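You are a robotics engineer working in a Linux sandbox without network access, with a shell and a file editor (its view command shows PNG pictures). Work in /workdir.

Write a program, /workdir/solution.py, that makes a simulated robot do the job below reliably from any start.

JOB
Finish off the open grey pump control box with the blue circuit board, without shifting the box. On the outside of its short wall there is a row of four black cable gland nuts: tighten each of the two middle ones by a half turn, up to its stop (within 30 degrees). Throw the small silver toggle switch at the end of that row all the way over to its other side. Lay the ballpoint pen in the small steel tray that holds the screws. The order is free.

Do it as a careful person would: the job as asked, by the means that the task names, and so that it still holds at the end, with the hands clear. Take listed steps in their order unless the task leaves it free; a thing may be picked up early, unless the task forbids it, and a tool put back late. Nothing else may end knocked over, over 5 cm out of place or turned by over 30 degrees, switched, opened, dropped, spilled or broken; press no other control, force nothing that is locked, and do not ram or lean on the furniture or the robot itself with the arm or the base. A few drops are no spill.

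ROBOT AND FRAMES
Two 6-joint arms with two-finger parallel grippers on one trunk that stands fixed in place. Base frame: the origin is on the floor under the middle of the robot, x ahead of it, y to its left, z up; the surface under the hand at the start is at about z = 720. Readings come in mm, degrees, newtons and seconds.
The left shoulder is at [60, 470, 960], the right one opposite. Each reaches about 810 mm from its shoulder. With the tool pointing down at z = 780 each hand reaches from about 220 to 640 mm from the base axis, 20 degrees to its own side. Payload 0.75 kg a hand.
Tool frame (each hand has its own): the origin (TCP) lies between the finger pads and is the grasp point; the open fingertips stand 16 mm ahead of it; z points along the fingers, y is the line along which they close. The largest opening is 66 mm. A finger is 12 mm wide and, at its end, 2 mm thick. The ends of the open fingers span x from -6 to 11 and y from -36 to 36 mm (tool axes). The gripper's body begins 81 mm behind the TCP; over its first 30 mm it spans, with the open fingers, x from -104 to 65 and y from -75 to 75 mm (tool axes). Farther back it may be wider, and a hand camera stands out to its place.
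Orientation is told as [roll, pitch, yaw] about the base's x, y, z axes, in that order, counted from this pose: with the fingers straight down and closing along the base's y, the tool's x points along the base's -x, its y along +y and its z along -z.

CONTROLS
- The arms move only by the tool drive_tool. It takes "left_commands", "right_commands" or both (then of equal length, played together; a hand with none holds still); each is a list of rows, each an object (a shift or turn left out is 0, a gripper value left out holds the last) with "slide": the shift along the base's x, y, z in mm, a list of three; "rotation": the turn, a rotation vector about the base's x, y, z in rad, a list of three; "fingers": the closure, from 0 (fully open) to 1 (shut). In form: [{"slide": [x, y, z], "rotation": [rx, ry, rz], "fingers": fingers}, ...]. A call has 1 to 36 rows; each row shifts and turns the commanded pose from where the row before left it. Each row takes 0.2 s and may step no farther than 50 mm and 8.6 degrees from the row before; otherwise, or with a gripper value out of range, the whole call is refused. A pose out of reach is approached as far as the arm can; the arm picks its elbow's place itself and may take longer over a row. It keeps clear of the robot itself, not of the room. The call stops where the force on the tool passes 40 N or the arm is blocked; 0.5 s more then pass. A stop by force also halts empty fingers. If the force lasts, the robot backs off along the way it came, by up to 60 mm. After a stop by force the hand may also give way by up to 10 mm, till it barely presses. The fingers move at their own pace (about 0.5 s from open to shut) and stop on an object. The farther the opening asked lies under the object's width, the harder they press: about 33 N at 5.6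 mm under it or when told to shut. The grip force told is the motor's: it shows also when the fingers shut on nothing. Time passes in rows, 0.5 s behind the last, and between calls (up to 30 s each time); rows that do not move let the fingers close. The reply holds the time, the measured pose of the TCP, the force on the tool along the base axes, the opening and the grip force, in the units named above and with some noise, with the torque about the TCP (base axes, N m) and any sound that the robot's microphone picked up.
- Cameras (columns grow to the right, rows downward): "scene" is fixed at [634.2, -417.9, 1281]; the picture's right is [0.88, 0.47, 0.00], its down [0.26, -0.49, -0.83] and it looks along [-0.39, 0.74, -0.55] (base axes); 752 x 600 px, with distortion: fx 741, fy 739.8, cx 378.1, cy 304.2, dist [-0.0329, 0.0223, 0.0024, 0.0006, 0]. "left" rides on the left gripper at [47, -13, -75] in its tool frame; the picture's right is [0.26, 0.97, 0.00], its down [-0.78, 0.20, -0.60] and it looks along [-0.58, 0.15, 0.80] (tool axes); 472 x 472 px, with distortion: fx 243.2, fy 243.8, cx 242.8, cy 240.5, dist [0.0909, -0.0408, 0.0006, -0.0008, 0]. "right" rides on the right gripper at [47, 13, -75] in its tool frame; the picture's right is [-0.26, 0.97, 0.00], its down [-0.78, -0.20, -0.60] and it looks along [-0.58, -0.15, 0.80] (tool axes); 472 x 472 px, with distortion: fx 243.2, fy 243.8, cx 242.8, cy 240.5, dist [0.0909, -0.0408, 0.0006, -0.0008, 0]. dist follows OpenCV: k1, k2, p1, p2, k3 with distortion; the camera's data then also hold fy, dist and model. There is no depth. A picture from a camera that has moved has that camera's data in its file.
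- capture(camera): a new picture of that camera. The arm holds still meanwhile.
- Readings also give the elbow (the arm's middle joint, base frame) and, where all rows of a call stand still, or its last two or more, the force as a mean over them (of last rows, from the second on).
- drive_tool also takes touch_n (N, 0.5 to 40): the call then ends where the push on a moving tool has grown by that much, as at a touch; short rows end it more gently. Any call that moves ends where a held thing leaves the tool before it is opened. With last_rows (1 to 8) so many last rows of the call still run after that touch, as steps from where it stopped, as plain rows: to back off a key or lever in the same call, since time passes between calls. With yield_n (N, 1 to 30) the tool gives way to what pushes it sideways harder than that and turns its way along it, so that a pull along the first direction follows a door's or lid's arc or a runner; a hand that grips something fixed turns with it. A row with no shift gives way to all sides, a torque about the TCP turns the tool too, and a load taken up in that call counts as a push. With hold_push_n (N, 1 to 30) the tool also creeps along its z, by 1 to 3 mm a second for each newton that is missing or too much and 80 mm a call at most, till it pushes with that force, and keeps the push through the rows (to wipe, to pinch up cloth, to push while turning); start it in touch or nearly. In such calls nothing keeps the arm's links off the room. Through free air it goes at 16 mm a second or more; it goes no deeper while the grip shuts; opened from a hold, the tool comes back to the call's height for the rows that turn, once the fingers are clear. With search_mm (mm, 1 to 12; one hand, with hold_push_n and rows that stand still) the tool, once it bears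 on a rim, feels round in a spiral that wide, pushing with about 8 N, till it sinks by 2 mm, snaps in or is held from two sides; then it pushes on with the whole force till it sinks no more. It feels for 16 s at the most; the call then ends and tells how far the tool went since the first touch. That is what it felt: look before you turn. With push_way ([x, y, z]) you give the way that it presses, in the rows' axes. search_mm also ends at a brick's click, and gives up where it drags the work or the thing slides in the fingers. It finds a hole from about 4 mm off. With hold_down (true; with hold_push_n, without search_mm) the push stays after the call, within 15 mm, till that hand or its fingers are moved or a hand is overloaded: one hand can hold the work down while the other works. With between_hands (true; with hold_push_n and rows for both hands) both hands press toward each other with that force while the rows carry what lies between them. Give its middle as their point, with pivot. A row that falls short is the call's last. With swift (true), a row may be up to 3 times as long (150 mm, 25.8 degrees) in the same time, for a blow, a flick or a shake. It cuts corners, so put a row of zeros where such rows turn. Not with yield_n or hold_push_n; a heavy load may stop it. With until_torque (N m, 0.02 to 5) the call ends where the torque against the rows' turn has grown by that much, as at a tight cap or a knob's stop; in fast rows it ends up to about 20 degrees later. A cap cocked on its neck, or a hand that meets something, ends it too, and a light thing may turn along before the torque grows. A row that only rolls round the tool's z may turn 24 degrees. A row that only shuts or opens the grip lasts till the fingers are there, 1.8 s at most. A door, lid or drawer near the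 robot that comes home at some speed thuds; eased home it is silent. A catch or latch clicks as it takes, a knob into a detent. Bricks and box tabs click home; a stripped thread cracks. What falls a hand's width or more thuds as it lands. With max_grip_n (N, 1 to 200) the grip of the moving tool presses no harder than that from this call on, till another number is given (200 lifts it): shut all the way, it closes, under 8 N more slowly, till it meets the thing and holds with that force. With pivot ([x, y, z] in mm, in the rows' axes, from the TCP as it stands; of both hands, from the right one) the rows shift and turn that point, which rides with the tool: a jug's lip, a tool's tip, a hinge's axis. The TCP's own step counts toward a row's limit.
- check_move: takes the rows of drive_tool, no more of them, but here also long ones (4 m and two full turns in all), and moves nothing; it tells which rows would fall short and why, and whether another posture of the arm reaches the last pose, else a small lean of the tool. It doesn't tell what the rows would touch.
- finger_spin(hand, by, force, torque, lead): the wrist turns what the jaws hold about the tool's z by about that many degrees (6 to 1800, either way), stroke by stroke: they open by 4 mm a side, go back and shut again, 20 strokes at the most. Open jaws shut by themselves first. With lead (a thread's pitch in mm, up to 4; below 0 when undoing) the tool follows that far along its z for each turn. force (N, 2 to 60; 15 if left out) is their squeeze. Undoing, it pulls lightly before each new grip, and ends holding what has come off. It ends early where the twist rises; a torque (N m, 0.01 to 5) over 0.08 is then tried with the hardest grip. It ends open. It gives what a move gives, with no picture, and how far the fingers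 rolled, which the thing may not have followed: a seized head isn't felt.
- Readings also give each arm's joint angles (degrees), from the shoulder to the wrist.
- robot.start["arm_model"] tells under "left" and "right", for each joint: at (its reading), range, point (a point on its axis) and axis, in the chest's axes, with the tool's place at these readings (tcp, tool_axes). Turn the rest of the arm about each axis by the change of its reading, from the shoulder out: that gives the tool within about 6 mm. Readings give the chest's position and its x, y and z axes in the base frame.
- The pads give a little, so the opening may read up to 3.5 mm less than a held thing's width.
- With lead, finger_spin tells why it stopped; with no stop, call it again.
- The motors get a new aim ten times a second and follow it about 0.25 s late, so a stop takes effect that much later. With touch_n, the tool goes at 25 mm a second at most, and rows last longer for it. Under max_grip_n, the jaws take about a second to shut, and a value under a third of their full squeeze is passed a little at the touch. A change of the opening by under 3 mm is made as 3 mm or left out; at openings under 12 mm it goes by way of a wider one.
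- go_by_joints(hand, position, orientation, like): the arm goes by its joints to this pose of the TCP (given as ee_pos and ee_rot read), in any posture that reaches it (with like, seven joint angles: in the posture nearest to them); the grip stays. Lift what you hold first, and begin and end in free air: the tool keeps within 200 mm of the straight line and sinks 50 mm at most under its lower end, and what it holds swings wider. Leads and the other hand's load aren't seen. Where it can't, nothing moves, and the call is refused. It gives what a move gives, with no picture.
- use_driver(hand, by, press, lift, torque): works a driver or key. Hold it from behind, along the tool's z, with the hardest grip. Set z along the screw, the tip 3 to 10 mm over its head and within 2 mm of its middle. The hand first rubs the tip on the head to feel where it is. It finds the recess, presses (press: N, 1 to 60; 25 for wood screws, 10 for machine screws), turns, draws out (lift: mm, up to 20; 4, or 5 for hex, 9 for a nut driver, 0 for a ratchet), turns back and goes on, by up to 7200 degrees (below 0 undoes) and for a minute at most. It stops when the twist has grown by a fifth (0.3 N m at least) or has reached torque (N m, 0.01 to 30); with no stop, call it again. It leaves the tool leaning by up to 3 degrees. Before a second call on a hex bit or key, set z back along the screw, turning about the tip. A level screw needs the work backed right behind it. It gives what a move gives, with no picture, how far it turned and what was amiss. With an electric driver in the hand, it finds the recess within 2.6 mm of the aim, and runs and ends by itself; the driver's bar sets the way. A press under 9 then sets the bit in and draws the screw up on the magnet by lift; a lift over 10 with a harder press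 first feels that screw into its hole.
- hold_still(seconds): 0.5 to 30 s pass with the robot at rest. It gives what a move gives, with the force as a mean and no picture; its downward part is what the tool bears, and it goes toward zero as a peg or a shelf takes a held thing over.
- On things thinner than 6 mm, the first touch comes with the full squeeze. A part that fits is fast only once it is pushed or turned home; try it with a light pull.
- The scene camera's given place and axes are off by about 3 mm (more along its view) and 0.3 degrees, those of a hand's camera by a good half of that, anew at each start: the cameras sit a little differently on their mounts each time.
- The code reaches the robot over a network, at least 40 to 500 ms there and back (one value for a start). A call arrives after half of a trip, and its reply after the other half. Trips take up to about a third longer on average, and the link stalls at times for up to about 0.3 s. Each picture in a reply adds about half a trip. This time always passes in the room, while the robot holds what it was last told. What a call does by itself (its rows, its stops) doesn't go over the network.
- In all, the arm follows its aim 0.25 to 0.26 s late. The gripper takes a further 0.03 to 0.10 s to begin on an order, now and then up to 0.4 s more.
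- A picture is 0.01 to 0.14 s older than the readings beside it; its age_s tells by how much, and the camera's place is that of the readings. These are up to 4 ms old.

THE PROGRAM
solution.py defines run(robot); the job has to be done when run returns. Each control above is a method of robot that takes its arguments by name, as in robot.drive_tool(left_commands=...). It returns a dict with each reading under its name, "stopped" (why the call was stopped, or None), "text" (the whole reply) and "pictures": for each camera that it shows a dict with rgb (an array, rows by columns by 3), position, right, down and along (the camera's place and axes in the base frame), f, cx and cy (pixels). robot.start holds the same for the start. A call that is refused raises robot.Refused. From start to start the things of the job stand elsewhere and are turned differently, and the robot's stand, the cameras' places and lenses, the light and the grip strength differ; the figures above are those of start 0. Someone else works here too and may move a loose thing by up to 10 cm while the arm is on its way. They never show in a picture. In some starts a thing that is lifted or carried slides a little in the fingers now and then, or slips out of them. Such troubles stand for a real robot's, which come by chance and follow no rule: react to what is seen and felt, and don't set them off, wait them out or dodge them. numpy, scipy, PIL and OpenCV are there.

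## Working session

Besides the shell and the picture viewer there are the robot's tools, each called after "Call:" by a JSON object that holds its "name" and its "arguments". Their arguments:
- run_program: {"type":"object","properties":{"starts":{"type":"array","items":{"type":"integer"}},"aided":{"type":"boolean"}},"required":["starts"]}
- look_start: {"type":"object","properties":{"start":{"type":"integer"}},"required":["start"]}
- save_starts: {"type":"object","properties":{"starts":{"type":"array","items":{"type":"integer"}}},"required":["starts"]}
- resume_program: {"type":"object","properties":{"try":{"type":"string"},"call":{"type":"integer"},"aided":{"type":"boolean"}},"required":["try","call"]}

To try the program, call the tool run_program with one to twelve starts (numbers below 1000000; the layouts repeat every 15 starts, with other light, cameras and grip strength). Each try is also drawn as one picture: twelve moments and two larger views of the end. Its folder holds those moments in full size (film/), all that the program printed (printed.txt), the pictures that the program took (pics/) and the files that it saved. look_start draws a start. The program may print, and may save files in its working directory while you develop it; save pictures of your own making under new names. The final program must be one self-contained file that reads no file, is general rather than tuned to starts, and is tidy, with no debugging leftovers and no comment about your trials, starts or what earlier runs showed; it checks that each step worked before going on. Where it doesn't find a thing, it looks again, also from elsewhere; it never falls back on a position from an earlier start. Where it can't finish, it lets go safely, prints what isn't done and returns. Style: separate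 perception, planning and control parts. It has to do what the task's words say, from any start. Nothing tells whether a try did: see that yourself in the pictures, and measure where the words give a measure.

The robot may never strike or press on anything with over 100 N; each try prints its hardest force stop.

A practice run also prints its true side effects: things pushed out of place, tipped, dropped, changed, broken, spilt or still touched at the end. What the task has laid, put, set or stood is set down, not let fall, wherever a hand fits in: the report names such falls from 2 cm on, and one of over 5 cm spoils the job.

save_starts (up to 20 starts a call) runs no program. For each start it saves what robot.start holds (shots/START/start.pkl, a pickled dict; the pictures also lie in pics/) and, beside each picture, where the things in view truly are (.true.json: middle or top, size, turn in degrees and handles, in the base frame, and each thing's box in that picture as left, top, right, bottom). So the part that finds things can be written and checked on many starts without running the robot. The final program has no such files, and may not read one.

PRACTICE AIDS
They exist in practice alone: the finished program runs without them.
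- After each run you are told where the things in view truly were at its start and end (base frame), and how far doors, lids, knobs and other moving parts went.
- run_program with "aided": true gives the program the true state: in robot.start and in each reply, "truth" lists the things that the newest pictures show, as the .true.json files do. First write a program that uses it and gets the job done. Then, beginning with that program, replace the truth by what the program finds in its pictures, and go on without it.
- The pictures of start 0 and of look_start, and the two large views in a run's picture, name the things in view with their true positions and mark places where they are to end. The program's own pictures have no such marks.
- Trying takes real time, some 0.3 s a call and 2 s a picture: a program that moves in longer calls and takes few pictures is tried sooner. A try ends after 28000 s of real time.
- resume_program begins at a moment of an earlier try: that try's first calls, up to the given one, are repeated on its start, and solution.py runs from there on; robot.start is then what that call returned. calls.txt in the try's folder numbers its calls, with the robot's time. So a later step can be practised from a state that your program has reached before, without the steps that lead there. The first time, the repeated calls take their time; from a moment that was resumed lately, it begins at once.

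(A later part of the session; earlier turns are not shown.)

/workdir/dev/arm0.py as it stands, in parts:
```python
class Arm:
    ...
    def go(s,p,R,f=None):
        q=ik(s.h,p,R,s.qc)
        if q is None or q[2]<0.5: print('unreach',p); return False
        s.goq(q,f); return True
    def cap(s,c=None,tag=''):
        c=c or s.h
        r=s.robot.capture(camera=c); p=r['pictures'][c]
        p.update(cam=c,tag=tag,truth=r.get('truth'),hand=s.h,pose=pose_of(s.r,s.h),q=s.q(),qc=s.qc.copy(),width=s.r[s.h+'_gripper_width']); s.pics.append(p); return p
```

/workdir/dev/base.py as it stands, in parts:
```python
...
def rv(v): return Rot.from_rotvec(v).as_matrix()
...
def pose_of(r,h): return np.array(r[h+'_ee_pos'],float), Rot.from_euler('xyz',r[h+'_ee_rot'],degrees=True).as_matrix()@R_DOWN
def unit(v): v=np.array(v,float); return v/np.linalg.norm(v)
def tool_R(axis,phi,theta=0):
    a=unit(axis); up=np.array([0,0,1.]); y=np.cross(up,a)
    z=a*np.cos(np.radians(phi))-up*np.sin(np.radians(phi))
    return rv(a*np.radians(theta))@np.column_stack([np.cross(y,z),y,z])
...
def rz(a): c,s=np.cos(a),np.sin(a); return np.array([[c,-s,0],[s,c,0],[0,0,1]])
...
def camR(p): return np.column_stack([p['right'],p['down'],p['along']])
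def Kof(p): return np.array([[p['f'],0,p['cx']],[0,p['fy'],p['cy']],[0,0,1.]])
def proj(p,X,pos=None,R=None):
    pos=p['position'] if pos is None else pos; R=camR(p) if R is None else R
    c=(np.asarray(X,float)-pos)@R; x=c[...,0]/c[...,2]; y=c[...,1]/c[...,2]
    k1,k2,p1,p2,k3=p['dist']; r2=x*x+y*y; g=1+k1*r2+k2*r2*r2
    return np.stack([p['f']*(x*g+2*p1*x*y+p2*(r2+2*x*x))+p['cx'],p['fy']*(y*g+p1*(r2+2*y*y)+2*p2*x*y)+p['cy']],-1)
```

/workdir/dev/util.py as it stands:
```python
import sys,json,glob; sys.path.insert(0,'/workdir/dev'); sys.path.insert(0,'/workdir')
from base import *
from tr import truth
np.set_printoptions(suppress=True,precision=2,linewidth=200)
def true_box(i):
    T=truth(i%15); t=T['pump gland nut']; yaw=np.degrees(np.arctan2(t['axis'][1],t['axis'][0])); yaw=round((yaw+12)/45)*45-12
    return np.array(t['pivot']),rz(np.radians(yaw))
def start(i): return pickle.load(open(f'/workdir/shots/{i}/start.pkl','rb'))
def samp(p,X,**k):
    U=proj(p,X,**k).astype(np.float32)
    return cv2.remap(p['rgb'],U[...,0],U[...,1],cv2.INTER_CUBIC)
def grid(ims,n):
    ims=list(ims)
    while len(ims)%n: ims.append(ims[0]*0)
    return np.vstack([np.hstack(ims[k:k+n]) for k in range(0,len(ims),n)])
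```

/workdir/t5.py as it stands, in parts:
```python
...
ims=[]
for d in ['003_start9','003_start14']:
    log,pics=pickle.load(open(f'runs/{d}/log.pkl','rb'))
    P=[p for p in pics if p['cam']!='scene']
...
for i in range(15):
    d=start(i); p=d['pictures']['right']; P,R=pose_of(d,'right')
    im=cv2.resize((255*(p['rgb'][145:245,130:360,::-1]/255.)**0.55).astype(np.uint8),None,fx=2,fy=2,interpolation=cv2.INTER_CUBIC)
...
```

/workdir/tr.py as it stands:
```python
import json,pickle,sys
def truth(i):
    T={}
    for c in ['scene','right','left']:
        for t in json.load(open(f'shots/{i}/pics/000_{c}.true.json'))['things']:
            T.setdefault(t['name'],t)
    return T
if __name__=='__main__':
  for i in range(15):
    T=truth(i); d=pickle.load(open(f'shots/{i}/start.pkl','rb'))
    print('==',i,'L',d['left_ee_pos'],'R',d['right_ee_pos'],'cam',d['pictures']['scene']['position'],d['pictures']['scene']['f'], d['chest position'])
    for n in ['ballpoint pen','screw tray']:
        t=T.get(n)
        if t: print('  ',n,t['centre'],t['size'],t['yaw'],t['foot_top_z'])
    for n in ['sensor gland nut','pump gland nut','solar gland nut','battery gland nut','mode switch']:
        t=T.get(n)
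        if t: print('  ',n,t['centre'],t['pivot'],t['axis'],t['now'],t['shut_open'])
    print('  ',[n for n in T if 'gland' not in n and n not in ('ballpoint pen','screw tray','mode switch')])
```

View /workdir/v/a.png

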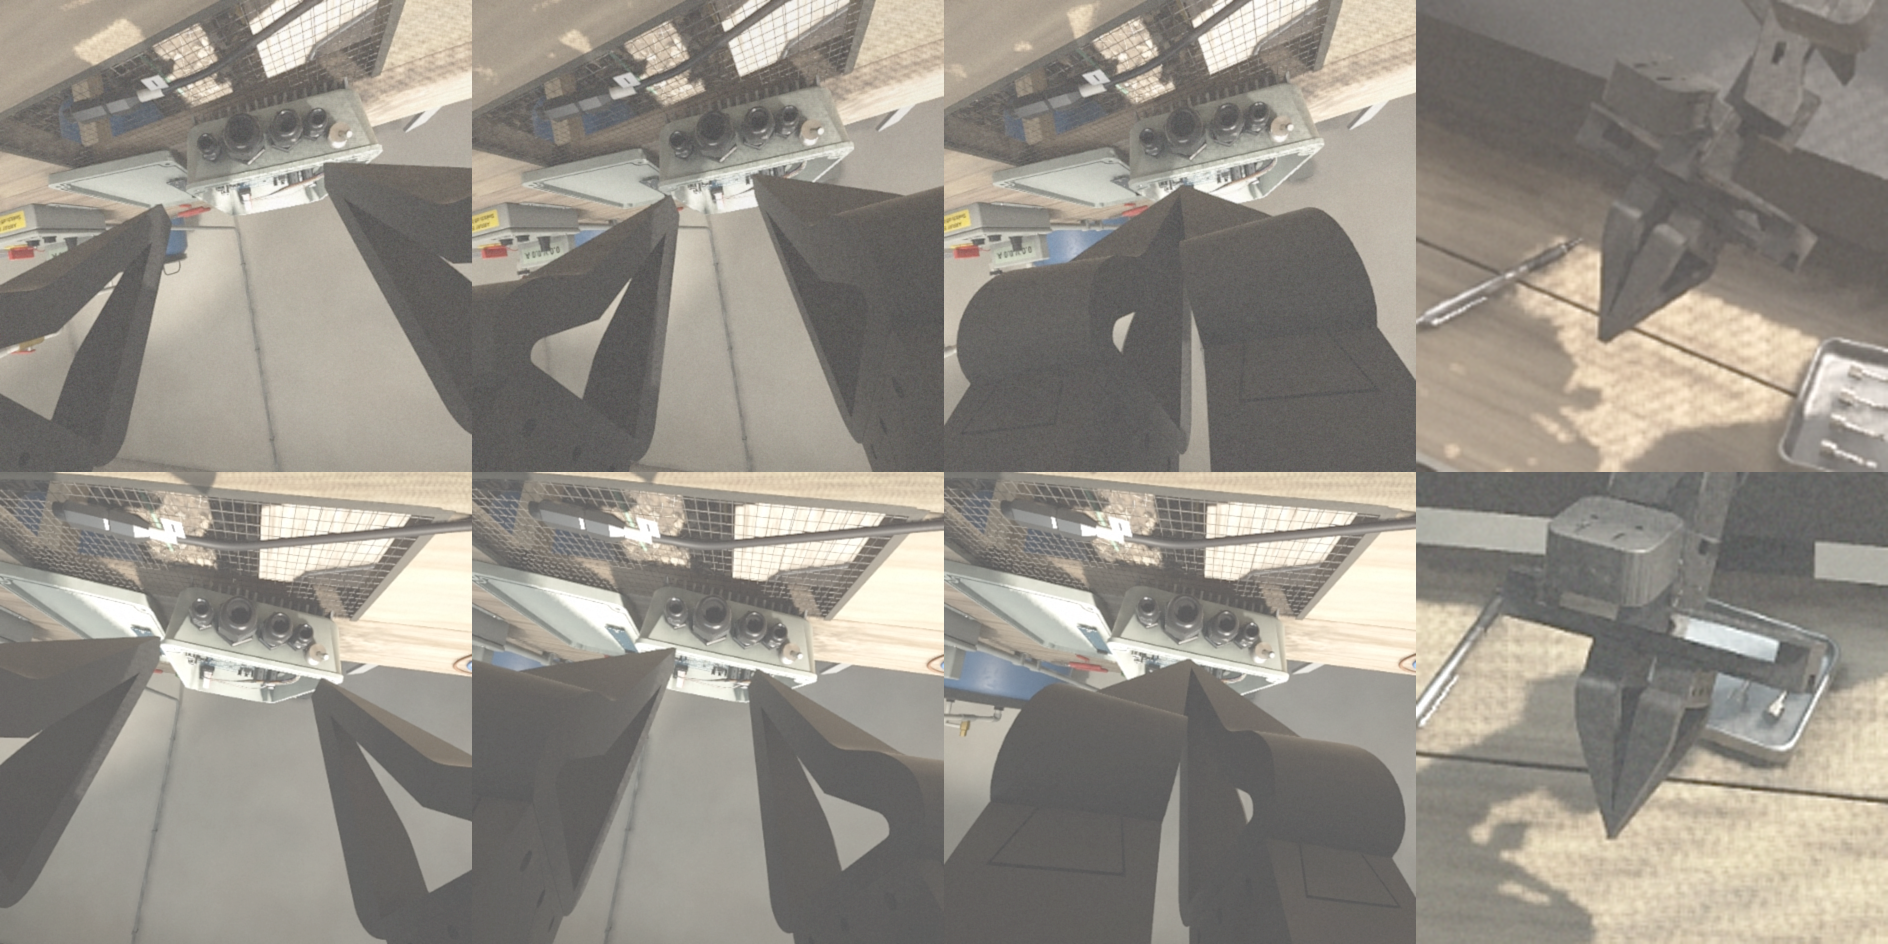

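View /workdir/v/b.png

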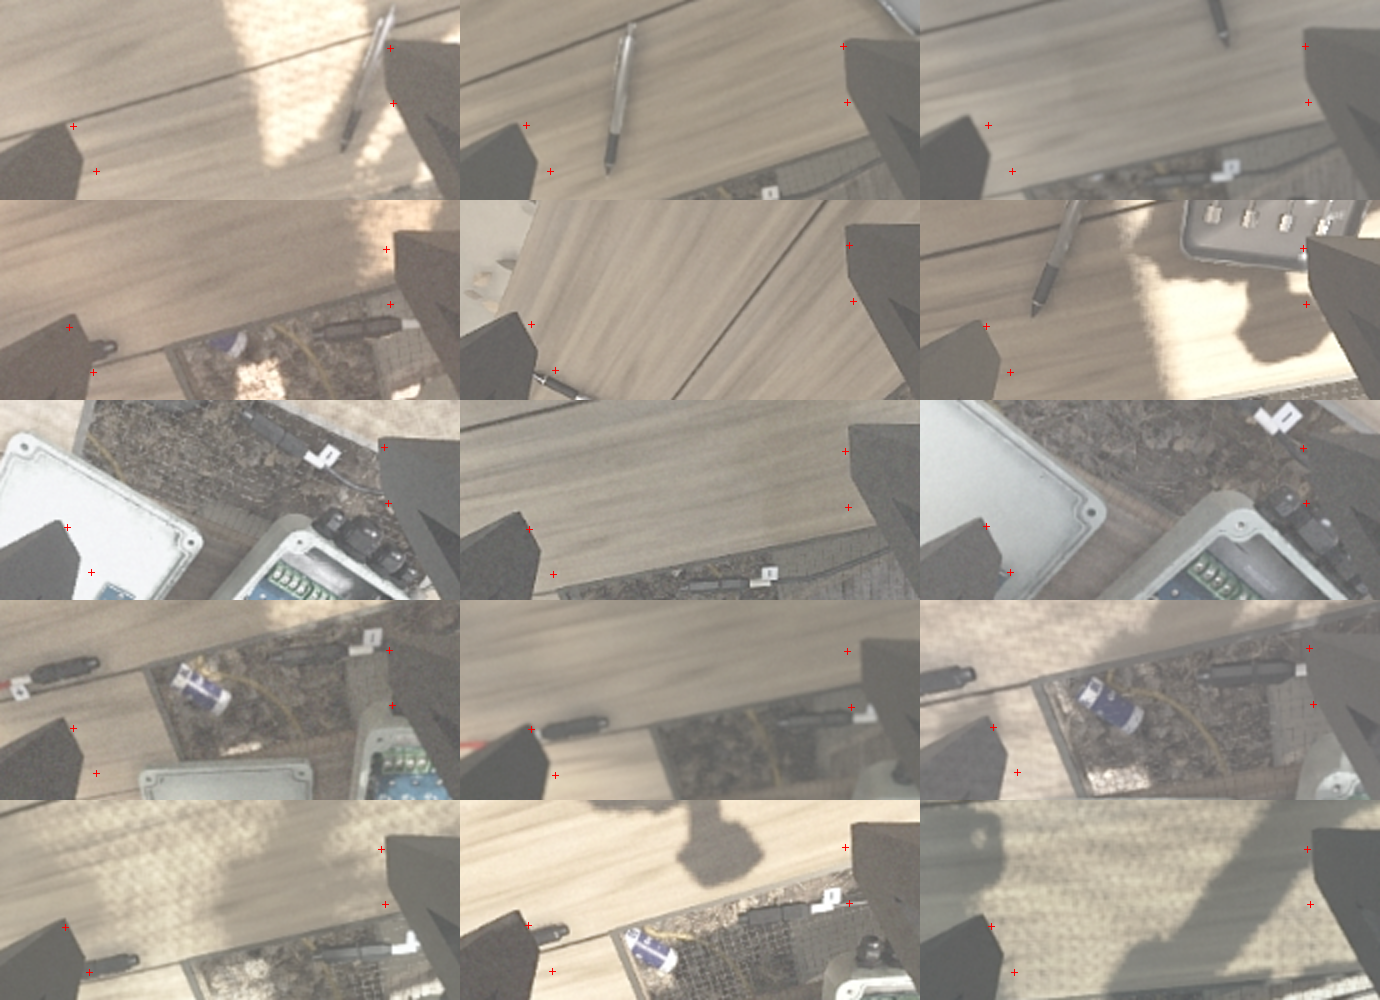

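```bash
cd /workdir; cat > t6.py <<'E'
from dev.util import *
from scipy.optimize import least_squares
from scipy.ndimage import map_coordinates, gaussian_filter1d
# nominal mount
M={}
for h in ['left','right']:
    ps=[];Rs=[]
    for d in ['003_start9','003_start14']:
        log,pics=pickle.load(open(f'runs/{d}/log.pkl','rb'))
        for p in pics:
            if p['cam']==h: P,R=p['pose']; ps.append(R.T@(p['position']-P)); Rs.append(R.T@camR(p))
    print(h,np.mean(ps,0),np.std(ps,0))
    ps=[];Rs=[]
    for i in range(15):
        d=start(i); p=d['pictures'][h]; P,R=pose_of(d,h); ps.append(R.T@(p['position']-P)); Rs.append(R.T@camR(p))
    M[h]=(np.mean(ps,0),Rot.from_matrix(Rs).mean().as_matrix()); print(h,M[h][0],np.std(ps,0),M[h][1].T.round(4).tolist())
obs=[]
for i in range(15):
    for j,h in enumerate(['left','right']): obs.append((2*i+j,h,start(i)['pictures'][h],66.))
for d,i in [('003_start9',9),('003_start14',14)]:
    log,pics=pickle.load(open(f'runs/{d}/log.pkl','rb'))
    P=[p for p in pics if p['cam']!='scene']
    for k in (12,13,14): obs.append((2*i+(P[k]['cam']=='right'),P[k]['cam'],P[k],P[k]['width']))
def outline(m,w):
    xa,xb,zt,e,e2,sx_in,sy_in,sx_out,sy_out=m; pts=[];tan=[]
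    for s in (-1,1):
        A=np.array([xa,s*(w/2+e),zt]);B=np.array([xb,s*(w/2+e),zt]);C=np.array([xb,s*(w/2+e2),zt])
        for t in np.linspace(.2,.8,6): pts.append(A+(B-A)*t); tan.append(s*unit(B-A))
        d=np.array([-sx_in,s*sy_in,-1])
        for t in np.linspace(3,50,14): pts.append(A+d*t); tan.append(-s*d)
        d=np.array([sx_out,s*sy_out,-1])
        for t in np.linspace(2,24,10): pts.append(C+d*t); tan.append(s*d)
    return np.array(pts),np.array(tan)
m=np.array([-4,7,16,1,2,.22,0,.25,.42]); c=np.zeros((30,6))
def pr(o,X,c): return proj(o[2],X,M[o[1]][0]+c[o[0],:3],rv(c[o[0],3:]/100)@M[o[1]][1])
for it,rch in enumerate((25,15,8,4,3,3)):
    meas=[]
    for o in obs:
        X,T=outline(m,o[3]); U=pr(o,X,c); t=pr(o,X+T*.1,c)-U; t/=np.linalg.norm(t,axis=1)[:,None]; N=np.c_[t[:,1],-t[:,0]]
        g=np.sqrt(o[2]['rgb'].mean(2)); s=np.arange(-rch,rch+.01,.25)
        S=U[:,None,None]+N[:,None,None]*s[None,:,None,None]+t[:,None,None]*np.arange(-1,2)[None,None,:,None]
        pf=map_coordinates(g**2,[S[...,1],S[...,0]],order=1,mode='nearest').mean(2); dd=gaussian_filter1d(pf,3,axis=1,order=1)*4
        k=dd.argmax(1); meas.append((U+N*s[k][:,None],N,np.clip(dd.max(1)/10-.3,0,1)))
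    def f(x):
        mm=x[:9]; cc=x[9:].reshape(30,6)
        return np.concatenate([((pr(o,outline(mm,o[3])[0],cc)-E)*N).sum(1)*w for o,(E,N,w) in zip(obs,meas)]+[cc[:,:3].ravel()/1.5*.4,cc[:,3:].ravel()/.3*.4])
    x=np.r_[m,c.ravel()]
    for _ in range(3):
        r=f(x); J=np.zeros((len(r),len(x))); n=len(meas[0][0])
        for j in range(9): e=x.copy(); e[j]+=1e-3; J[:,j]=(f(e)-r)/1e-3
        own=np.r_[np.repeat([o[0] for o in obs],n),np.repeat(np.arange(30),3),np.repeat(np.arange(30),3)]
        for j in range(6): e=x.copy(); e[9+j::6]+=1e-3; J[np.arange(len(r)),9+own*6+j]=(f(e)-r)/1e-3
        w=1/np.sqrt(1+(r/(rch/6))**2); w[-180:]=1
        x-=np.linalg.lstsq(J*w[:,None],r*w,rcond=None)[0]
    m=x[:9]; c=x[9:].reshape(30,6); print(m.round(3).tolist(),np.median(np.abs(r)),c.std(0),c[::2].mean(0),c[1::2].mean(0))
ims=[]
for o in obs[:2]+[obs[32],obs[35]]:
    im=cv2.resize(o[2]['rgb'][120:400,:,::-1],None,fx=2,fy=2)
    for u in pr(o,outline(m,o[3])[0],c): cv2.circle(im,tuple(((u-[0,120])*2+.5).round().astype(int).tolist()),1,(0,0,255),-1)
    ims.append(im)
cv2.imwrite('v/a.png',grid(ims,2))
E
python3 t6.py
```

```text
left [ 46.89 -12.73 -74.48] [0.3  0.31 0.23]
left [ 47.   -12.27 -74.82] [0.83 0.53 0.21] [[0.2557, 0.9668, 0.0001], [-0.7757, 0.2052, -0.5968], [-0.577, 0.1525, 0.8024]]
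right [ 46.97  12.   -75.82] [0.28 0.3  0.24]
right [ 46.94  12.36 -75.88] [0.35 0.5  0.1 ] [[-0.2561, 0.9666, 0.0004], [-0.7758, -0.2053, -0.5967], [-0.5767, -0.1532, 0.8025]]
[-1.773, 7.129, 16.993, 0.195, 8.392, 0.352, 0.086, 0.164, 0.572] 0.4736524186535563 [1.22 1.79 2.22 1.18 0.91 1.21] [ 0.43 -0.71 -1.12 -0.39  0.05 -0.05] [-0.43  0.48  1.12  0.37  0.02 -0.01]
[-1.373, 7.359, 16.438, -0.097, 7.039, 0.366, 0.103, 0.181, 0.495] 0.2437903444945966 [1.22 1.63 2.4  0.49 0.5  1.51] [ 0.52 -0.54 -1.04 -0.17 -0.13 -0.31] [-0.52 -0.09  1.04 -0.1   0.11 -0.04]
[-1.359, 8.097, 16.403, -0.039, 3.916, 0.357, 0.098, 0.199, 0.436] 0.14964545627572728 [1.15 1.35 2.19 0.27 0.28 1.22] [ 0.43 -0.31 -0.95 -0.02  0.03 -0.37] [-0.43  0.08  0.95 -0.07 -0.03  0.22]
[-1.44, 8.255, 16.313, 0.011, 2.888, 0.356, 0.097, 0.203, 0.421] 0.07724996578154938 [1.15 1.06 1.77 0.15 0.14 0.47] [ 0.43 -0.16 -0.88 -0.04  0.05 -0.22] [-0.43 -0.02  0.88 -0.07 -0.05  0.11]
[-1.475, 8.222, 16.188, 0.011, 2.875, 0.356, 0.097, 0.206, 0.411] 0.03427911877367762 [1.17 0.99 1.6  0.12 0.11 0.15] [ 0.43 -0.07 -0.87 -0.07  0.03 -0.1 ] [-0.43 -0.06  0.87 -0.03 -0.03  0.02]
[-1.464, 8.226, 16.156, 0.003, 2.829, 0.356, 0.097, 0.206, 0.413] 0.02170450410786266 [1.18 0.96 1.58 0.11 0.12 0.13] [ 0.43 -0.05 -0.86 -0.07  0.04 -0.08] [-0.43 -0.06  0.86 -0.03 -0.04  0.02]
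```

```bash
cd /workdir; cat dev/base.py dev/arm0.py > solution.py; cat >> solution.py <<'E'
def run(robot):
    T={t['name']:t for t in robot.start['truth']}
    t=T['pump gland nut']; a=unit(t['axis']); nut=np.array(t['centre']); y=np.cross([0,0,1],a)
    h='left' if nut[1]>-20 else 'right'
    A=Arm(robot,h); A.cap()
    c=nut+y*20
    sg=1 if h=='left' else -1
    views=[(45,0,0,140),(30,0,0,110),(30,0,0,60),(30,0,sg*20,60),(35,0,-sg*20,60),(45,25,0,55),(45,-25,0,55),(60,0,sg*30,60),(75,0,sg*50,65),(85,0,sg*80,70),(80,0,0,70)]
    for phi,th,yaw,d in views:
        R=rz(np.radians(-yaw))@tool_R(a,phi,th)
        if A.go(c-R[:,2]*d,R): A.cap()
    for phi,roll,d in [(55,0,100),(50,45,70),(40,90,65),(32,90,65),(50,135,70),(50,180,70),(60,180,65),(40,180,80)]:
        R=tool_R(a,phi)@rz(np.radians(sg*roll))
        if A.go(c-R[:,2]*d,R): A.cap()
    pickle.dump((A.log,A.pics),open('log.pkl','wb'))
E
```

```text
(no output)
```

Call:
{"name": "run_program", "arguments": {"starts": [24,3], "aided": true}}

```text
start 24: the program ran to its end; ended at 51 s after 31 calls; force stops 0; side effects: none; picture: runs/004_start24/film.png
truly, at the start (base frame, mm): ballpoint pen middle [284.0, -171.0, 724.0], turned -23.0 degrees; screw tray middle [275.0, 100.0, 728.0], turned -78.0 degrees; pump gland nut middle [492.0, -42.0, 767.0], turned to 0.0 degrees (shut 0.0, open 180.0); solar gland nut middle [502.0, -8.0, 767.0], turned to 0.0 degrees (shut 0.0, open 180.0); mode switch middle [506.0, 35.0, 784.0], turned to -25.0 degrees (shut -25.0, open 25.0); black array lead middle [417.0, 232.0, 723.0]; knurled cover screw middle [308.0, 103.0, 728.0], turned -30.0 degrees; knurled cover screw middle [286.0, 99.0, 728.0], turned -30.0 degrees; knurled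 cover screw middle [263.0, 94.0, 728.0], turned -30.0 degrees; W fork lug middle [448.0, 305.0, 724.0], turned -33.0 degrees; knurled cover screw middle [241.0, 89.0, 728.0], turned -30.0 degrees; V fork lug middle [480.0, 305.0, 724.0], turned -27.0 degrees; battery gland nut middle [509.0, 16.0, 767.0], turned to 0.0 degrees (shut 0.0, open 180.0); U fork lug middle [512.0, 305.0, 724.0], turned -22.0 degrees; sensor gland nut middle [489.0, -74.0, 767.0], turned to 0.0 degrees (shut 0.0, open 180.0); minus array plug middle [451.0, -130.0, 729.0], turned 171.0 degrees
truly, at the end (base frame, mm): ballpoint pen middle [284.0, -171.0, 724.0], turned -23.0 degrees; screw tray middle [275.0, 100.0, 728.0], turned -78.0 degrees; pump gland nut middle [492.0, -42.0, 767.0], turned to 0.0 degrees (shut 0.0, open 180.0); solar gland nut middle [502.0, -8.0, 767.0], turned to 0.0 degrees (shut 0.0, open 180.0); mode switch middle [506.0, 35.0, 784.0], turned to -25.0 degrees (shut -25.0, open 25.0); battery gland nut middle [509.0, 16.0, 767.0], turned to 0.0 degrees (shut 0.0, open 180.0); sensor gland nut middle [489.0, -74.0, 767.0], turned to 0.0 degrees (shut 0.0, open 180.0); V terminal screw middle [568.0, -39.0, 766.0], turned to 0.0 degrees (shut 0.0, open 360.0); U terminal screw middle [570.0, -29.0, 766.0], turned to 0.0 degrees (shut 0.0, open 360.0); W terminal screw middle [566.0, -48.0, 766.0], turned to 0.0 degrees (shut 0.0, open 360.0); WELL terminal screw middle [564.0, -63.0, 766.0], turned to 0.0 degrees (shut 0.0, open 360.0); P- terminal screw middle [575.0, -14.0, 766.0], turned to 0.0 degrees (shut 0.0, open 360.0); COM1 terminal screw middle [562.0, -73.0, 766.0], turned to 0.0 degrees (shut 0.0, open 360.0); P+ terminal screw middle [577.0,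 -5.0, 766.0], turned to 0.0 degrees (shut 0.0, open 360.0); COM2 terminal screw middle [560.0, -82.0, 766.0], turned to 0.0 degrees (shut 0.0, open 360.0); B- terminal screw middle [579.0, 5.0, 766.0], turned to 0.0 degrees (shut 0.0, open 360.0)
truly, parts that move: pump gland nut turns from 0 (shut) to 180 (open) degrees: 0 at the start, 0 to 0 on the way, 0 at the end; solar gland nut turns from 0 (shut) to 180 (open) degrees: 0 at the start, 0 to 0 on the way, 0 at the end; mode switch turns from -25 (shut) to 25 (open) degrees: -25 at the start, -25 to -25 on the way, -25 at the end; battery gland nut turns from 0 (shut) to 180 (open) degrees: 0 at the start, 0 to 0 on the way, 0 at the end; sensor gland nut turns from 0 (shut) to 180 (open) degrees: 0 at the start, 0 to 0 on the way, 0 at the end; speed knob turns from 0 (shut) to 270 (open) degrees: 0 at the start, 0 to 0 on the way, 0 at the end; timer knob turns from 0 (shut) to 270 (open) degrees: 0 at the start, 0 to 0 on the way, 0 at the end; W terminal screw turns from 0 (shut) to 360 (open) degrees: 0 at the start, 0 to 0 on the way, 0 at the end
unreach [454.55289279   3.67001225 801.41458618]
unreach [461.60681097   1.77597121 802.24710101]
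unreach [493.89579168 -28.0968221  836.73362887]
unreach [484.30502926 -19.89704761 835.93654271]

start 3: the program ran to its end; ended at 65 s after 37 calls; force stops 0; side effects: none; picture: runs/004_start3/film.png
truly, at the start (base frame, mm): ballpoint pen middle [269.0, -158.0, 724.0], turned -24.0 degrees; screw tray middle [264.0, 174.0, 728.0], turned -150.0 degrees; pump gland nut middle [542.0, 57.0, 767.0], turned to 0.0 degrees (shut 0.0, open 180.0); solar gland nut middle [552.0, 92.0, 767.0], turned to 0.0 degrees (shut 0.0, open 180.0); mode switch middle [556.0, 135.0, 784.0], turned to -25.0 degrees (shut -25.0, open 25.0); minus array plug middle [501.0, -30.0, 729.0], turned 171.0 degrees; sensor gland nut middle [539.0, 26.0, 767.0], turned to 0.0 degrees (shut 0.0, open 180.0); black array lead middle [467.0, 332.0, 723.0]; plus array plug middle [468.0, -271.0, 729.0], turned 0.0 degrees; W fork lug middle [498.0, 405.0, 724.0], turned -33.0 degrees; knurled cover screw middle [277.0, 143.0, 728.0], turned -102.0 degrees; battery gland nut middle [559.0, 116.0, 767.0], turned to 0.0 degrees (shut 0.0, open 180.0); TANK terminal screw middle [608.0, 9.0, 766.0], turned to 0.0 degrees (shut 0.0, open 360.0); V fork lug middle [530.0, 405.0, 724.0], turned -27.0 degrees; COM2 terminal screw middle [610.0, 18.0, 766.0], turned to 0.0 degrees (shut 0.0, open 360.0); knurled cover screw middle [255.0, 183.0, 728.0], turned -102.0 degrees
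truly, at the end (base frame, mm): ballpoint pen middle [269.0, -158.0, 724.0], turned -24.0 degrees; screw tray middle [264.0, 174.0, 728.0], turned -150.0 degrees; pump gland nut middle [542.0, 57.0, 767.0], turned to 0.0 degrees (shut 0.0, open 180.0); solar gland nut middle [552.0, 92.0, 767.0], turned to 0.0 degrees (shut 0.0, open 180.0); mode switch middle [556.0, 135.0, 784.0], turned to -25.0 degrees (shut -25.0, open 25.0); battery gland nut middle [559.0, 116.0, 767.0], turned to 0.0 degrees (shut 0.0, open 180.0); sensor gland nut middle [539.0, 26.0, 767.0], turned to 0.0 degrees (shut 0.0, open 180.0); U terminal screw middle [620.0, 71.0, 766.0], turned to 0.0 degrees (shut 0.0, open 360.0); V terminal screw middle [618.0, 61.0, 766.0], turned to 0.0 degrees (shut 0.0, open 360.0); P- terminal screw middle [625.0, 86.0, 766.0], turned to 0.0 degrees (shut 0.0, open 360.0); W terminal screw middle [616.0, 52.0, 766.0], turned to 0.0 degrees (shut 0.0, open 360.0); P+ terminal screw middle [627.0, 95.0, 766.0], turned to 0.0 degrees (shut 0.0, open 360.0); B- terminal screw middle [629.0, 104.0, 766.0], turned to 0.0 degrees (shut 0.0, open 360.0); WELL terminal screw middle [614.0, 37.0, 766.0], turned to 0.0 degrees (shut 0.0, open 360.0); B+ terminal screw middle [631.0, 114.0, 766.0], turned to 0.0 degrees (shut 0.0, open 360.0); COM1 terminal screw middle [612.0, 27.0, 766.0], turned to 0.0 degrees (shut 0.0, open 360.0)
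truly, parts that move: pump gland nut turns from 0 (shut) to 180 (open) degrees: 0 at the start, 0 to 0 on the way, 0 at the end; solar gland nut turns from 0 (shut) to 180 (open) degrees: 0 at the start, 0 to 0 on the way, 0 at the end; mode switch turns from -25 (shut) to 25 (open) degrees: -25 at the start, -25 to -25 on the way, -25 at the end; sensor gland nut turns from 0 (shut) to 180 (open) degrees: 0 at the start, 0 to 0 on the way, 0 at the end; battery gland nut turns from 0 (shut) to 180 (open) degrees: 0 at the start, 0 to 0 on the way, 0 at the end; TANK terminal screw turns from 0 (shut) to 360 (open) degrees: 0 at the start, 0 to 0 on the way, 0 at the end; COM2 terminal screw turns from 0 (shut) to 360 (open) degrees: 0 at the start, 0 to 0 on the way, 0 at the end; U terminal screw turns from 0 (shut) to 360 (open) degrees: 0 at the start, 0 to 0 on the way, 0 at the end
unreach [546.41358355  82.6528733  836.73362887]
```

```bash
cd /workdir; cat > t7.py <<'E'
from dev.util import *
ims=[]
for d in ['004_start3']:
    log,pics=pickle.load(open(f'runs/{d}/log.pkl','rb'))
    for k,p in enumerate(pics[1:]):
        im=(255*(p['rgb'][30:300,70:430,::-1]/255.)**0.7).astype(np.uint8).copy(); cv2.putText(im,str(k+1),(5,20),0,.7,(0,0,255),2); ims.append(im)
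cv2.imwrite('v/a.png',grid(ims,5))
E
python3 t7.py
```

```text
(no output)
```

View /workdir/v/a.png

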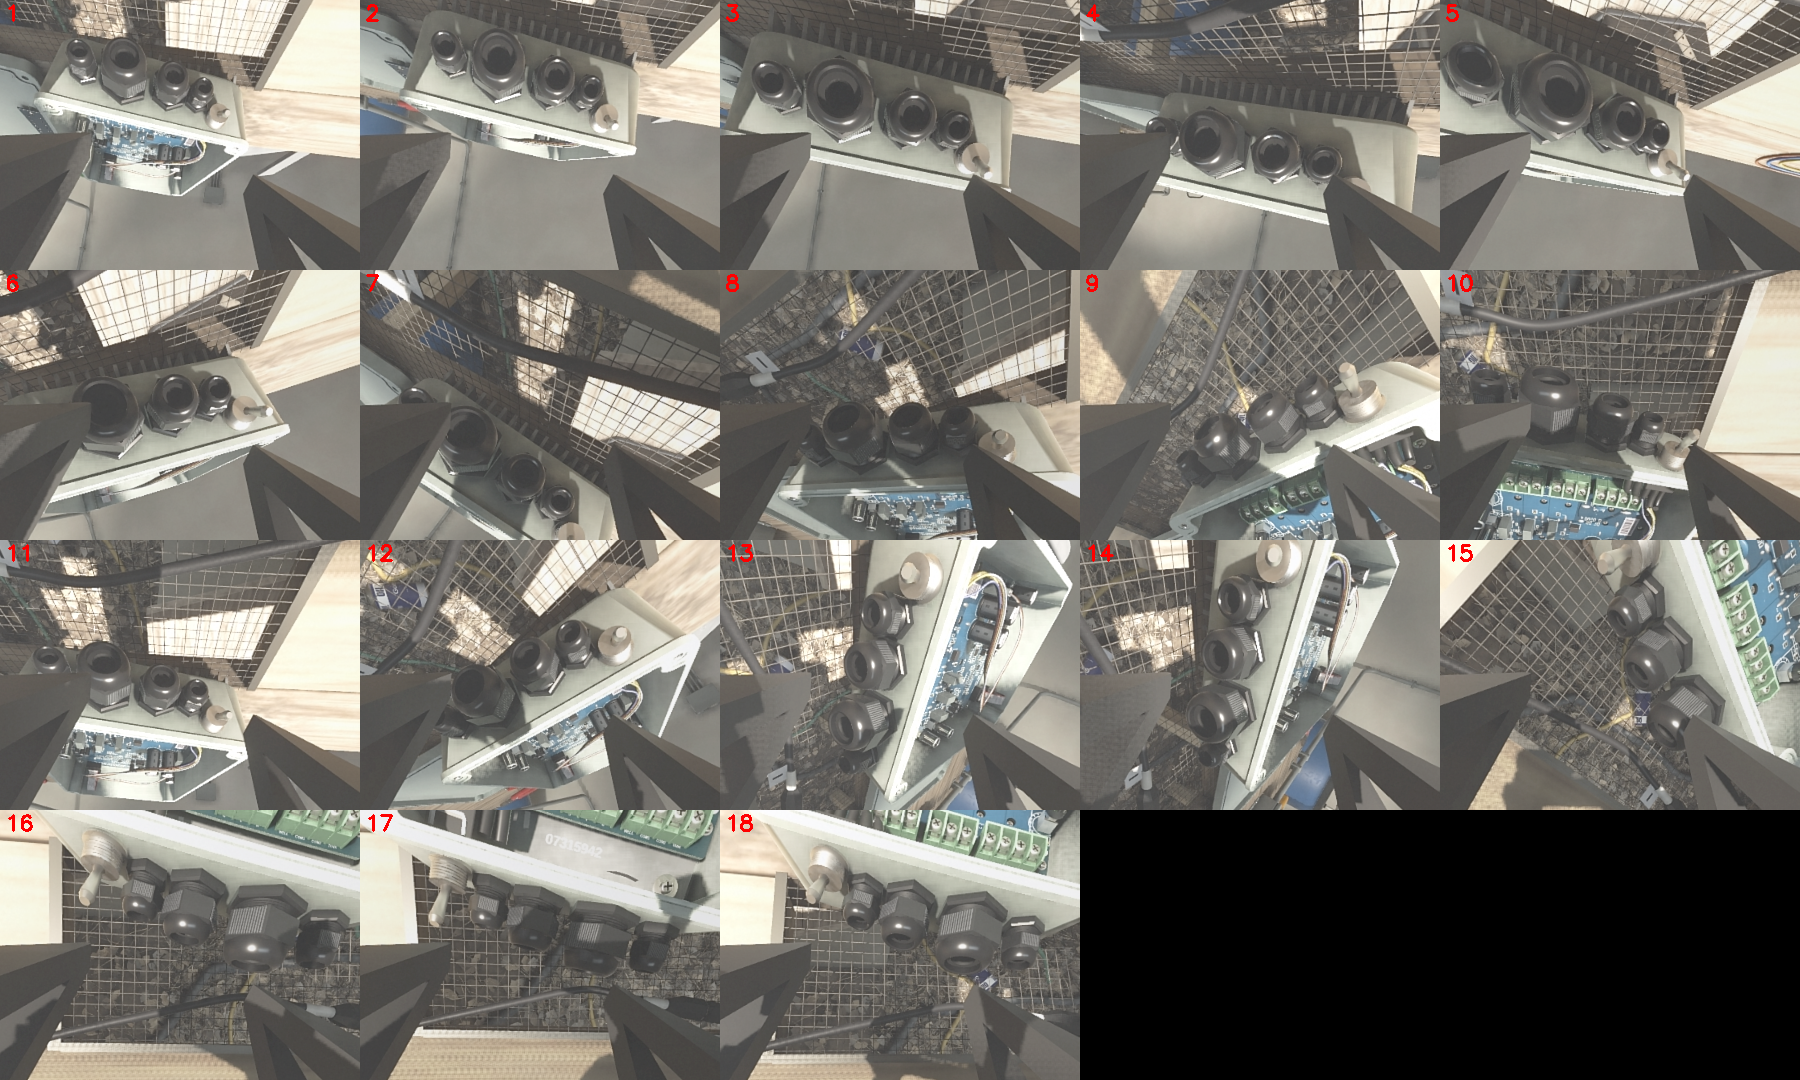

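```bash
cd /workdir; cat > dev/trk.py <<'E'
from util import *
from scipy.ndimage import map_coordinates, gaussian_filter1d
def mount(h):
    s=1 if h=='right' else -1
    R=np.array([[-s*.2559,.9667,0],[-.7757,-s*.2053,-.5967],[-.5768,-s*.1528,.8025]]).T
    return np.array([47,s*12.4,-75.35]),Rot.from_matrix(R).as_matrix()
def finger_edges(w):
    pts=[];tan=[]
    for s in (-1,1):
        A=np.array([-1.46,s*w/2,16.15]);B=np.array([8.23,s*w/2,16.15]);C=B+[0,s*2.83,0]
        for t in np.linspace(.2,.8,6): pts.append(A+(B-A)*t); tan.append(s*unit(B-A))
        d=np.array([-.356,s*.097,-1])
        for t in np.linspace(3,50,14): pts.append(A+d*t); tan.append(-s*d)
        d=np.array([.206,s*.413,-1])
        for t in np.linspace(2,24,10): pts.append(C+d*t); tan.append(s*d)
    return np.array(pts),np.array(tan),np.ones(len(pts))
def finger_mask(p,mt,w):
    m=np.zeros(p['rgb'].shape[:2],np.uint8)
    for s in (-1,1):
        V=[[x,s*(w/2+y),16.15-t] for t in (0,20,40,55) for x in (-1.46-.356*t,8.23+.23*t) for y in (.097*t,2.83+.413*t)]
        q=dict(p); q['dist']=np.array([.05,0,0,0,0])
        cv2.fillConvexPoly(m,cv2.convexHull(proj(q,V,*mt).round().astype(np.int32)),1)
    return cv2.dilate(m,np.ones((7,7)))>0
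def normals(p,X,T,pos,R):
    U=proj(p,X,pos,R); t=proj(p,X+T*.1,pos,R)-U; t/=np.linalg.norm(t,axis=1)[:,None]+1e-12
    return U,np.c_[t[:,1],-t[:,0]],t
def logim(p): return np.log(p['rgb'].astype(np.float32).mean(2)+10)
def measure(p,X,T,pol,pos,R,rch):
    U,N,t=normals(p,X,T,pos,R); s=np.arange(-rch-1,rch+1.01,.25)
    S=U[:,None,None]+N[:,None,None]*s[None,:,None,None]+t[:,None,None]*np.arange(-1,2)[None,None,:,None]
    if 'g' not in p: p['g']=p['rgb'].astype(np.float32).mean(2)
    pf=map_coordinates(p['g'],[S[...,1],S[...,0]],order=1,mode='nearest').mean(2); dd=gaussian_filter1d(pf,3,axis=1,order=1,mode='nearest')*4
    dd=np.where(pol[:,None]>0,dd,np.abs(dd))
    pk=(dd>=np.roll(dd,1,1))&(dd>=np.roll(dd,-1,1)); pk[:,:3]=pk[:,-3:]=False
    rel=dd/(gaussian_filter1d(pf,4,axis=1)+10)
    sc=np.where(pk,np.minimum(rel,.12)*np.exp(-.5*(s/rch)**2),0)
    k=sc.argmax(1); w=np.clip((np.where(pk,rel,0)[np.arange(len(k)),k]-.025)/.06,0,1)
    ins=(U>3).all(1)&(U<np.array(p['g'].shape[::-1])-4).all(1); w*=ins
    if 'mask' in p: ui=np.clip(U.round().astype(int),0,471); w*=~p['mask'][ui[:,1],ui[:,0]]
    return U+N*s[k][:,None],N,w
def moved(pos,R,x,c): D=rv(x[3:]/57.3); return c+D@(pos-c)+x[:3],D@R
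def refine(p,model,pos,R,c,sig,reaches):
    x=np.zeros(6)
    for rch in reaches:
        a,A=moved(pos,R,x,c); X,T,pol=model(a,A); E,N,w=measure(p,X,T,pol,a,A,rch)
        f=lambda x:((proj(p,X,*moved(pos,R,x,c))-E)*N).sum(1)
        for _ in range(4):
            r=f(x); J=np.column_stack([(f(x+e*.01)-r)/.01 for e in np.eye(6)])
            W=w/(1+(r/max(.5,rch/4))**2)
            x-=np.linalg.solve(J.T@(J*W[:,None])+np.diag(1/sig**2),J.T@(W*r)+x/sig**2)
    r=f(x); return (*moved(pos,R,x,c),(w*(np.abs(r)<1)).sum()/len(w))
def calib(p,h):
    q={k:v for k,v in p.items() if k!='mask'}; mt=mount(h)
    a,A,s=refine(q,lambda a,A:finger_edges(66),*mt,mt[0],np.array([5,5,5,.6,.6,.6]),(14,8,4,2)); return a,A
# y, flangeR, flangeT, flangeAng, nutAF/2, cornerR, hex0, hex1, L, frontR, ang
G=np.array([[-30.9,11.3,4,0,9,10,8,19,24.5,6,0],[0,20.3,4,0,16.3,18.3,8,25,33,11,0],[35.8,15,4,0,11.8,13.2,8,21,27.5,8,0],[60.6,10.8,4,0,8.5,9.5,8,18,23.5,5.5,0.]])
W=np.array([1.5,-29,-2,2.5,31,-65.5,115.5,278,-63,113,13.])
def bodies(G):
    out=[]
    for y,fr,ft,fa,af,cr,h0,h1,L,r1,ang in G:
        a=np.radians(fa+np.arange(6)*60); out.append(np.vstack([np.c_[a*0-x,y-fr*np.sin(a),fr*np.cos(a)] for x in (0,ft)]))
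        hw=np.arccos(min(af/cr,1)); hw=min(hw,np.pi/6-.001)
        a=(np.radians(ang+30+np.arange(6)*60)[:,None]+[-hw,hw]).ravel()
        out.append(np.vstack([np.c_[a*0-x,y-cr*np.sin(a),cr*np.cos(a)] for x in (h0,h1)]))
        a=np.radians(np.arange(36)*10.)
        out.append(np.vstack([np.c_[a*0-(h1+(L-h1)*np.sin(b)),y-(r1+(af-.2-r1)*np.cos(b))*np.sin(a),(r1+(af-.2-r1)*np.cos(b))*np.cos(a)] for b in np.radians([0,18,36,54,72,90])]))
    return out
def topo(p,pos,R,G):
    Bs=bodies(G); Us=[proj(p,V,pos,R) for V in Bs]; Hs=[cv2.convexHull(U.astype(np.float32),returnPoints=False).ravel() for U in Us]
    out=[]; off=0
    for b,(V,U,H) in enumerate(zip(Bs,Us,Hs)):
        H2=np.roll(H,-1); l=np.linalg.norm(U[H2]-U[H],axis=1); cs=np.r_[0,np.cumsum(l)]; s=np.arange(1,cs[-1],2.5); k=np.searchsorted(cs,s)-1; t=(s-cs[k])/l[k]
        P=U[H[k]]*(1-t[:,None])+U[H2[k]]*t[:,None]; keep=np.ones(len(P),bool)
        for c,(U2,Hc) in enumerate(zip(Us,Hs)):
            if c==b: continue
            A=U2[Hc]; e=np.roll(A,-1,0)-A; n=np.c_[e[:,1],-e[:,0]]; n/=np.linalg.norm(n,axis=1)[:,None]+1e-9
            keep&=(P@n.T-(A*n).sum(1)).max(1)>(0 if c//3==b//3 else 2.5)
        out.append(np.c_[H[k]+off,H2[k]+off,t][keep]); off+=len(V)
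    return np.vstack(out)
def gl_edges(tp,G):
    V=np.vstack(bodies(G)); i,j=tp[:,0].astype(int),tp[:,1].astype(int); T=V[j]-V[i]
    return V[i]+T*tp[:,2:],T/np.linalg.norm(T,axis=1)[:,None],np.ones(len(T))
def wall_edges(pos,W):
    xb,zb,xf,xk,zt,y0,y1,xe,s0,s1,rc=W; X=[];T=[];P=[]
    def line(a,b,n,pol): X.append(np.linspace(a,b,n)); T.append(np.tile(unit(np.subtract(b,a)),(n,1))); P.append(np.full(n,pol))
    line([xb,-45,zb],[xb,95,zb],40,1) if 0 else line([xb,95,zb],[xb,-45,zb],40,1)
    x=xk if pos[2]>31 else xf
    line([x,-40,zt],[x,90,zt],40,1)
    if pos[2]>42:
        line([xe,-45,zt],[xe,95,zt],20,0); line([20,y0,zt],[255,y0,zt],15,0); line([20,y1,zt],[255,y1,zt],15,0)
    for yc,sg in ((s0+rc,-1),(s1-rc,1)):
        d=np.array([rc,yc])-pos[:2]; D=np.linalg.norm(d); a=np.arctan2(d[1],d[0])+sg*(np.pi/2+np.arcsin(rc/D))
        line([rc+(rc-.6)*np.cos(a),yc+(rc-.6)*np.sin(a),-18],[rc+(rc+.6)*np.cos(a),yc+(rc+.6)*np.sin(a),20],12,0)
    return np.vstack(X),np.vstack(T),np.concatenate(P)
def hidden(pos,X,G):
    h=np.zeros(len(X),bool)
    for g in G:
        for x in np.linspace(2,g[8]-2,5):
            t=(-x-pos[0])/(X[:,0]-pos[0]); Q=pos+(X-pos)*t[:,None]; h|=(np.hypot(Q[:,1]-g[0],Q[:,2])<g[5]+1.5)&(t>0)
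    return h
def model(p,pos,R,G,W):
    a=gl_edges(topo(p,pos,R,G),G); b=wall_edges(pos,W); k=~hidden(pos,b[0],G)
    return [np.concatenate([u,v[k]]) for u,v in zip(a,b)]
def coarse(p,pos,R,G,W,rng=70,rolls=range(-12,13,3),scales=(.82,.87,.91,.955,1,1.05,1.1,1.16,1.22)):
    g=cv2.GaussianBlur(logim(p),(0,0),2); gy,gx=np.gradient(g); m=np.hypot(gx,gy)+.03; gx/=m; gy/=m
    mk=cv2.dilate(p['mask'].astype(np.uint8),np.ones((5,5)))>0; gx[mk]=0; gy[mk]=0
    pad=rng+100; gx=np.pad(gx,pad); gy=np.pad(gy,pad); c=np.array([-10,20,0.]); best=(-1e9,)
    X,T,pol=model(p,pos,R,G,W); k=np.where(pol>0)[0]; k=k[np.linspace(0,len(k)-1,130).astype(int)]; X,T=X[k],T[k]
    for ro in rolls:
        for sc in scales:
            a=c+(pos-c)*sc; A=rv(unit(c-pos)*np.radians(ro))@R; U,N,_=normals(p,X,T,a,A); S=np.zeros((rng+1,rng+1),np.float32)
            for (u,v),(nx,ny) in zip(U.round().astype(int)+100,N):
                if 0<=u<672 and 0<=v<672: S+=gx[v:v+2*rng+1:2,u:u+2*rng+1:2]*nx+gy[v:v+2*rng+1:2,u:u+2*rng+1:2]*ny
            j=np.unravel_index(S.argmax(),S.shape)
            if S[j]>best[0]: best=(S[j],a,A,np.array(j[::-1])*2-rng)
    s,a,A,d=best; u=proj(p,c,a,A)+d; ray=unit(A@np.r_[cv2.undistortPoints(u[None,None],Kof(p),p['dist'])[0,0],1]); want=unit(c-a)
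    return a,rv(np.cross(ray,want))@A,s/130
def draw(p,pos,R,G,W,z=2,half=(130,100)):
    X,T,pol=model(p,pos,R,G,W); E,N,w=measure(p,X,T,pol,pos,R,2); U=proj(p,X,pos,R); c=proj(p,[-10,22,0],pos,R).astype(int)-half; c=np.clip(c,0,472-2*np.array(half))
    im=cv2.resize((255*(p['rgb'][c[1]:c[1]+2*half[1],c[0]:c[0]+2*half[0],::-1]/255.)**.7).astype(np.uint8),None,fx=z,fy=z,interpolation=cv2.INTER_CUBIC)
    for u,e,ww in zip(U,E,w): cv2.circle(im,tuple(((u-c+.5)*z-.5).round().astype(int).tolist()),1,(0,255,0) if ww>.3 and np.linalg.norm(u-e)<1 else (0,0,255),-1)
    return im
def load(d):
    i=int(d.split('start')[1]); o,B=true_box(i); log,pics=pickle.load(open(f'/workdir/runs/{d}/log.pkl','rb'))[:2]
    P=[p for p in pics if p['cam']!='scene']; h=P[0]['cam']
    mt=calib(P[0] if not d.startswith('003') else start(i)['pictures'][h],h)
    for p in P:
        t,R=p['pose']; p['mt']=mt; p['mask']=finger_mask(p,mt,p['width']); p['pred']=(B.T@(t+R@mt[0]-o),B.T@R@mt[1]); p['box']=(o,B); p['run']=d
    return P if d.startswith('003') else P[1:]
E
cat > t8.py <<'E'
import sys; sys.path.insert(0,'dev')
from trk import *
ALL=[]
for d in ['004_start3','004_start24','003_start14','003_start9']:
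    for p in load(d):
        a,A,s=coarse(p,*p['pred'],G,W)
        a,A,s2=refine(p,lambda a,A:model(p,a,A,G,W),a,A,np.array([-10,20,0.]),np.array([10,10,10,2,2,2.]),(8,6,4,3,2))
        p['fit']=(a,A); p['s']=(s,s2); ALL.append(p)
    print(d,[(round(float(p['s'][0]),2),round(float(p['s'][1]),2)) for p in ALL if p['run']==d])
pickle.dump(ALL,open('all.pkl','wb'))
cv2.imwrite('v/a.png',grid([draw(ALL[k],*ALL[k]['fit'],G,W) for k in (0,2,3,5,10,13)],3))
E
time python3 t8.py
```

```text
004_start3 [(0.41, 0.46), (0.4, 0.29), (0.4, 0.26), (0.41, 0.39), (0.4, 0.36), (0.29, 0.32), (0.29, 0.29), (0.31, 0.32), (0.52, 0.48), (0.29, 0.36), (0.37, 0.41), (0.41, 0.4), (0.44, 0.33), (0.45, 0.4), (0.34, 0.34), (0.35, 0.39), (0.41, 0.36), (0.4, 0.39)]
004_start24 [(0.49, 0.49), (0.41, 0.41), (0.36, 0.33), (0.38, 0.35), (0.35, 0.37), (0.41, 0.46), (0.55, 0.49), (0.45, 0.46), (0.44, 0.39), (0.45, 0.41), (0.43, 0.44), (0.49, 0.43), (0.53, 0.42), (0.45, 0.43), (0.48, 0.44)]
003_start14 [(0.4, 0.48), (0.46, 0.43), (0.45, 0.43), (0.44, 0.38), (0.36, 0.41), (0.37, 0.37), (0.36, 0.38), (0.39, 0.52), (0.35, 0.42), (0.38, 0.43), (0.3, 0.3), (0.34, 0.43), (0.41, 0.53), (0.37, 0.37), (0.35, 0.45), (0.34, 0.42), (0.38, 0.41)]
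003_start9 [(0.58, 0.56), (0.55, 0.5), (0.45, 0.4), (0.37, 0.34), (0.51, 0.49), (0.5, 0.4), (0.46, 0.39), (0.4, 0.45), (0.37, 0.42), (0.39, 0.34), (0.36, 0.44), (0.31, 0.31), (0.4, 0.46), (0.43, 0.51), (0.4, 0.47), (0.44, 0.44), (0.44, 0.5)]
real	0m15.601s
user	0m15.388s
sys	0m0.364s
```

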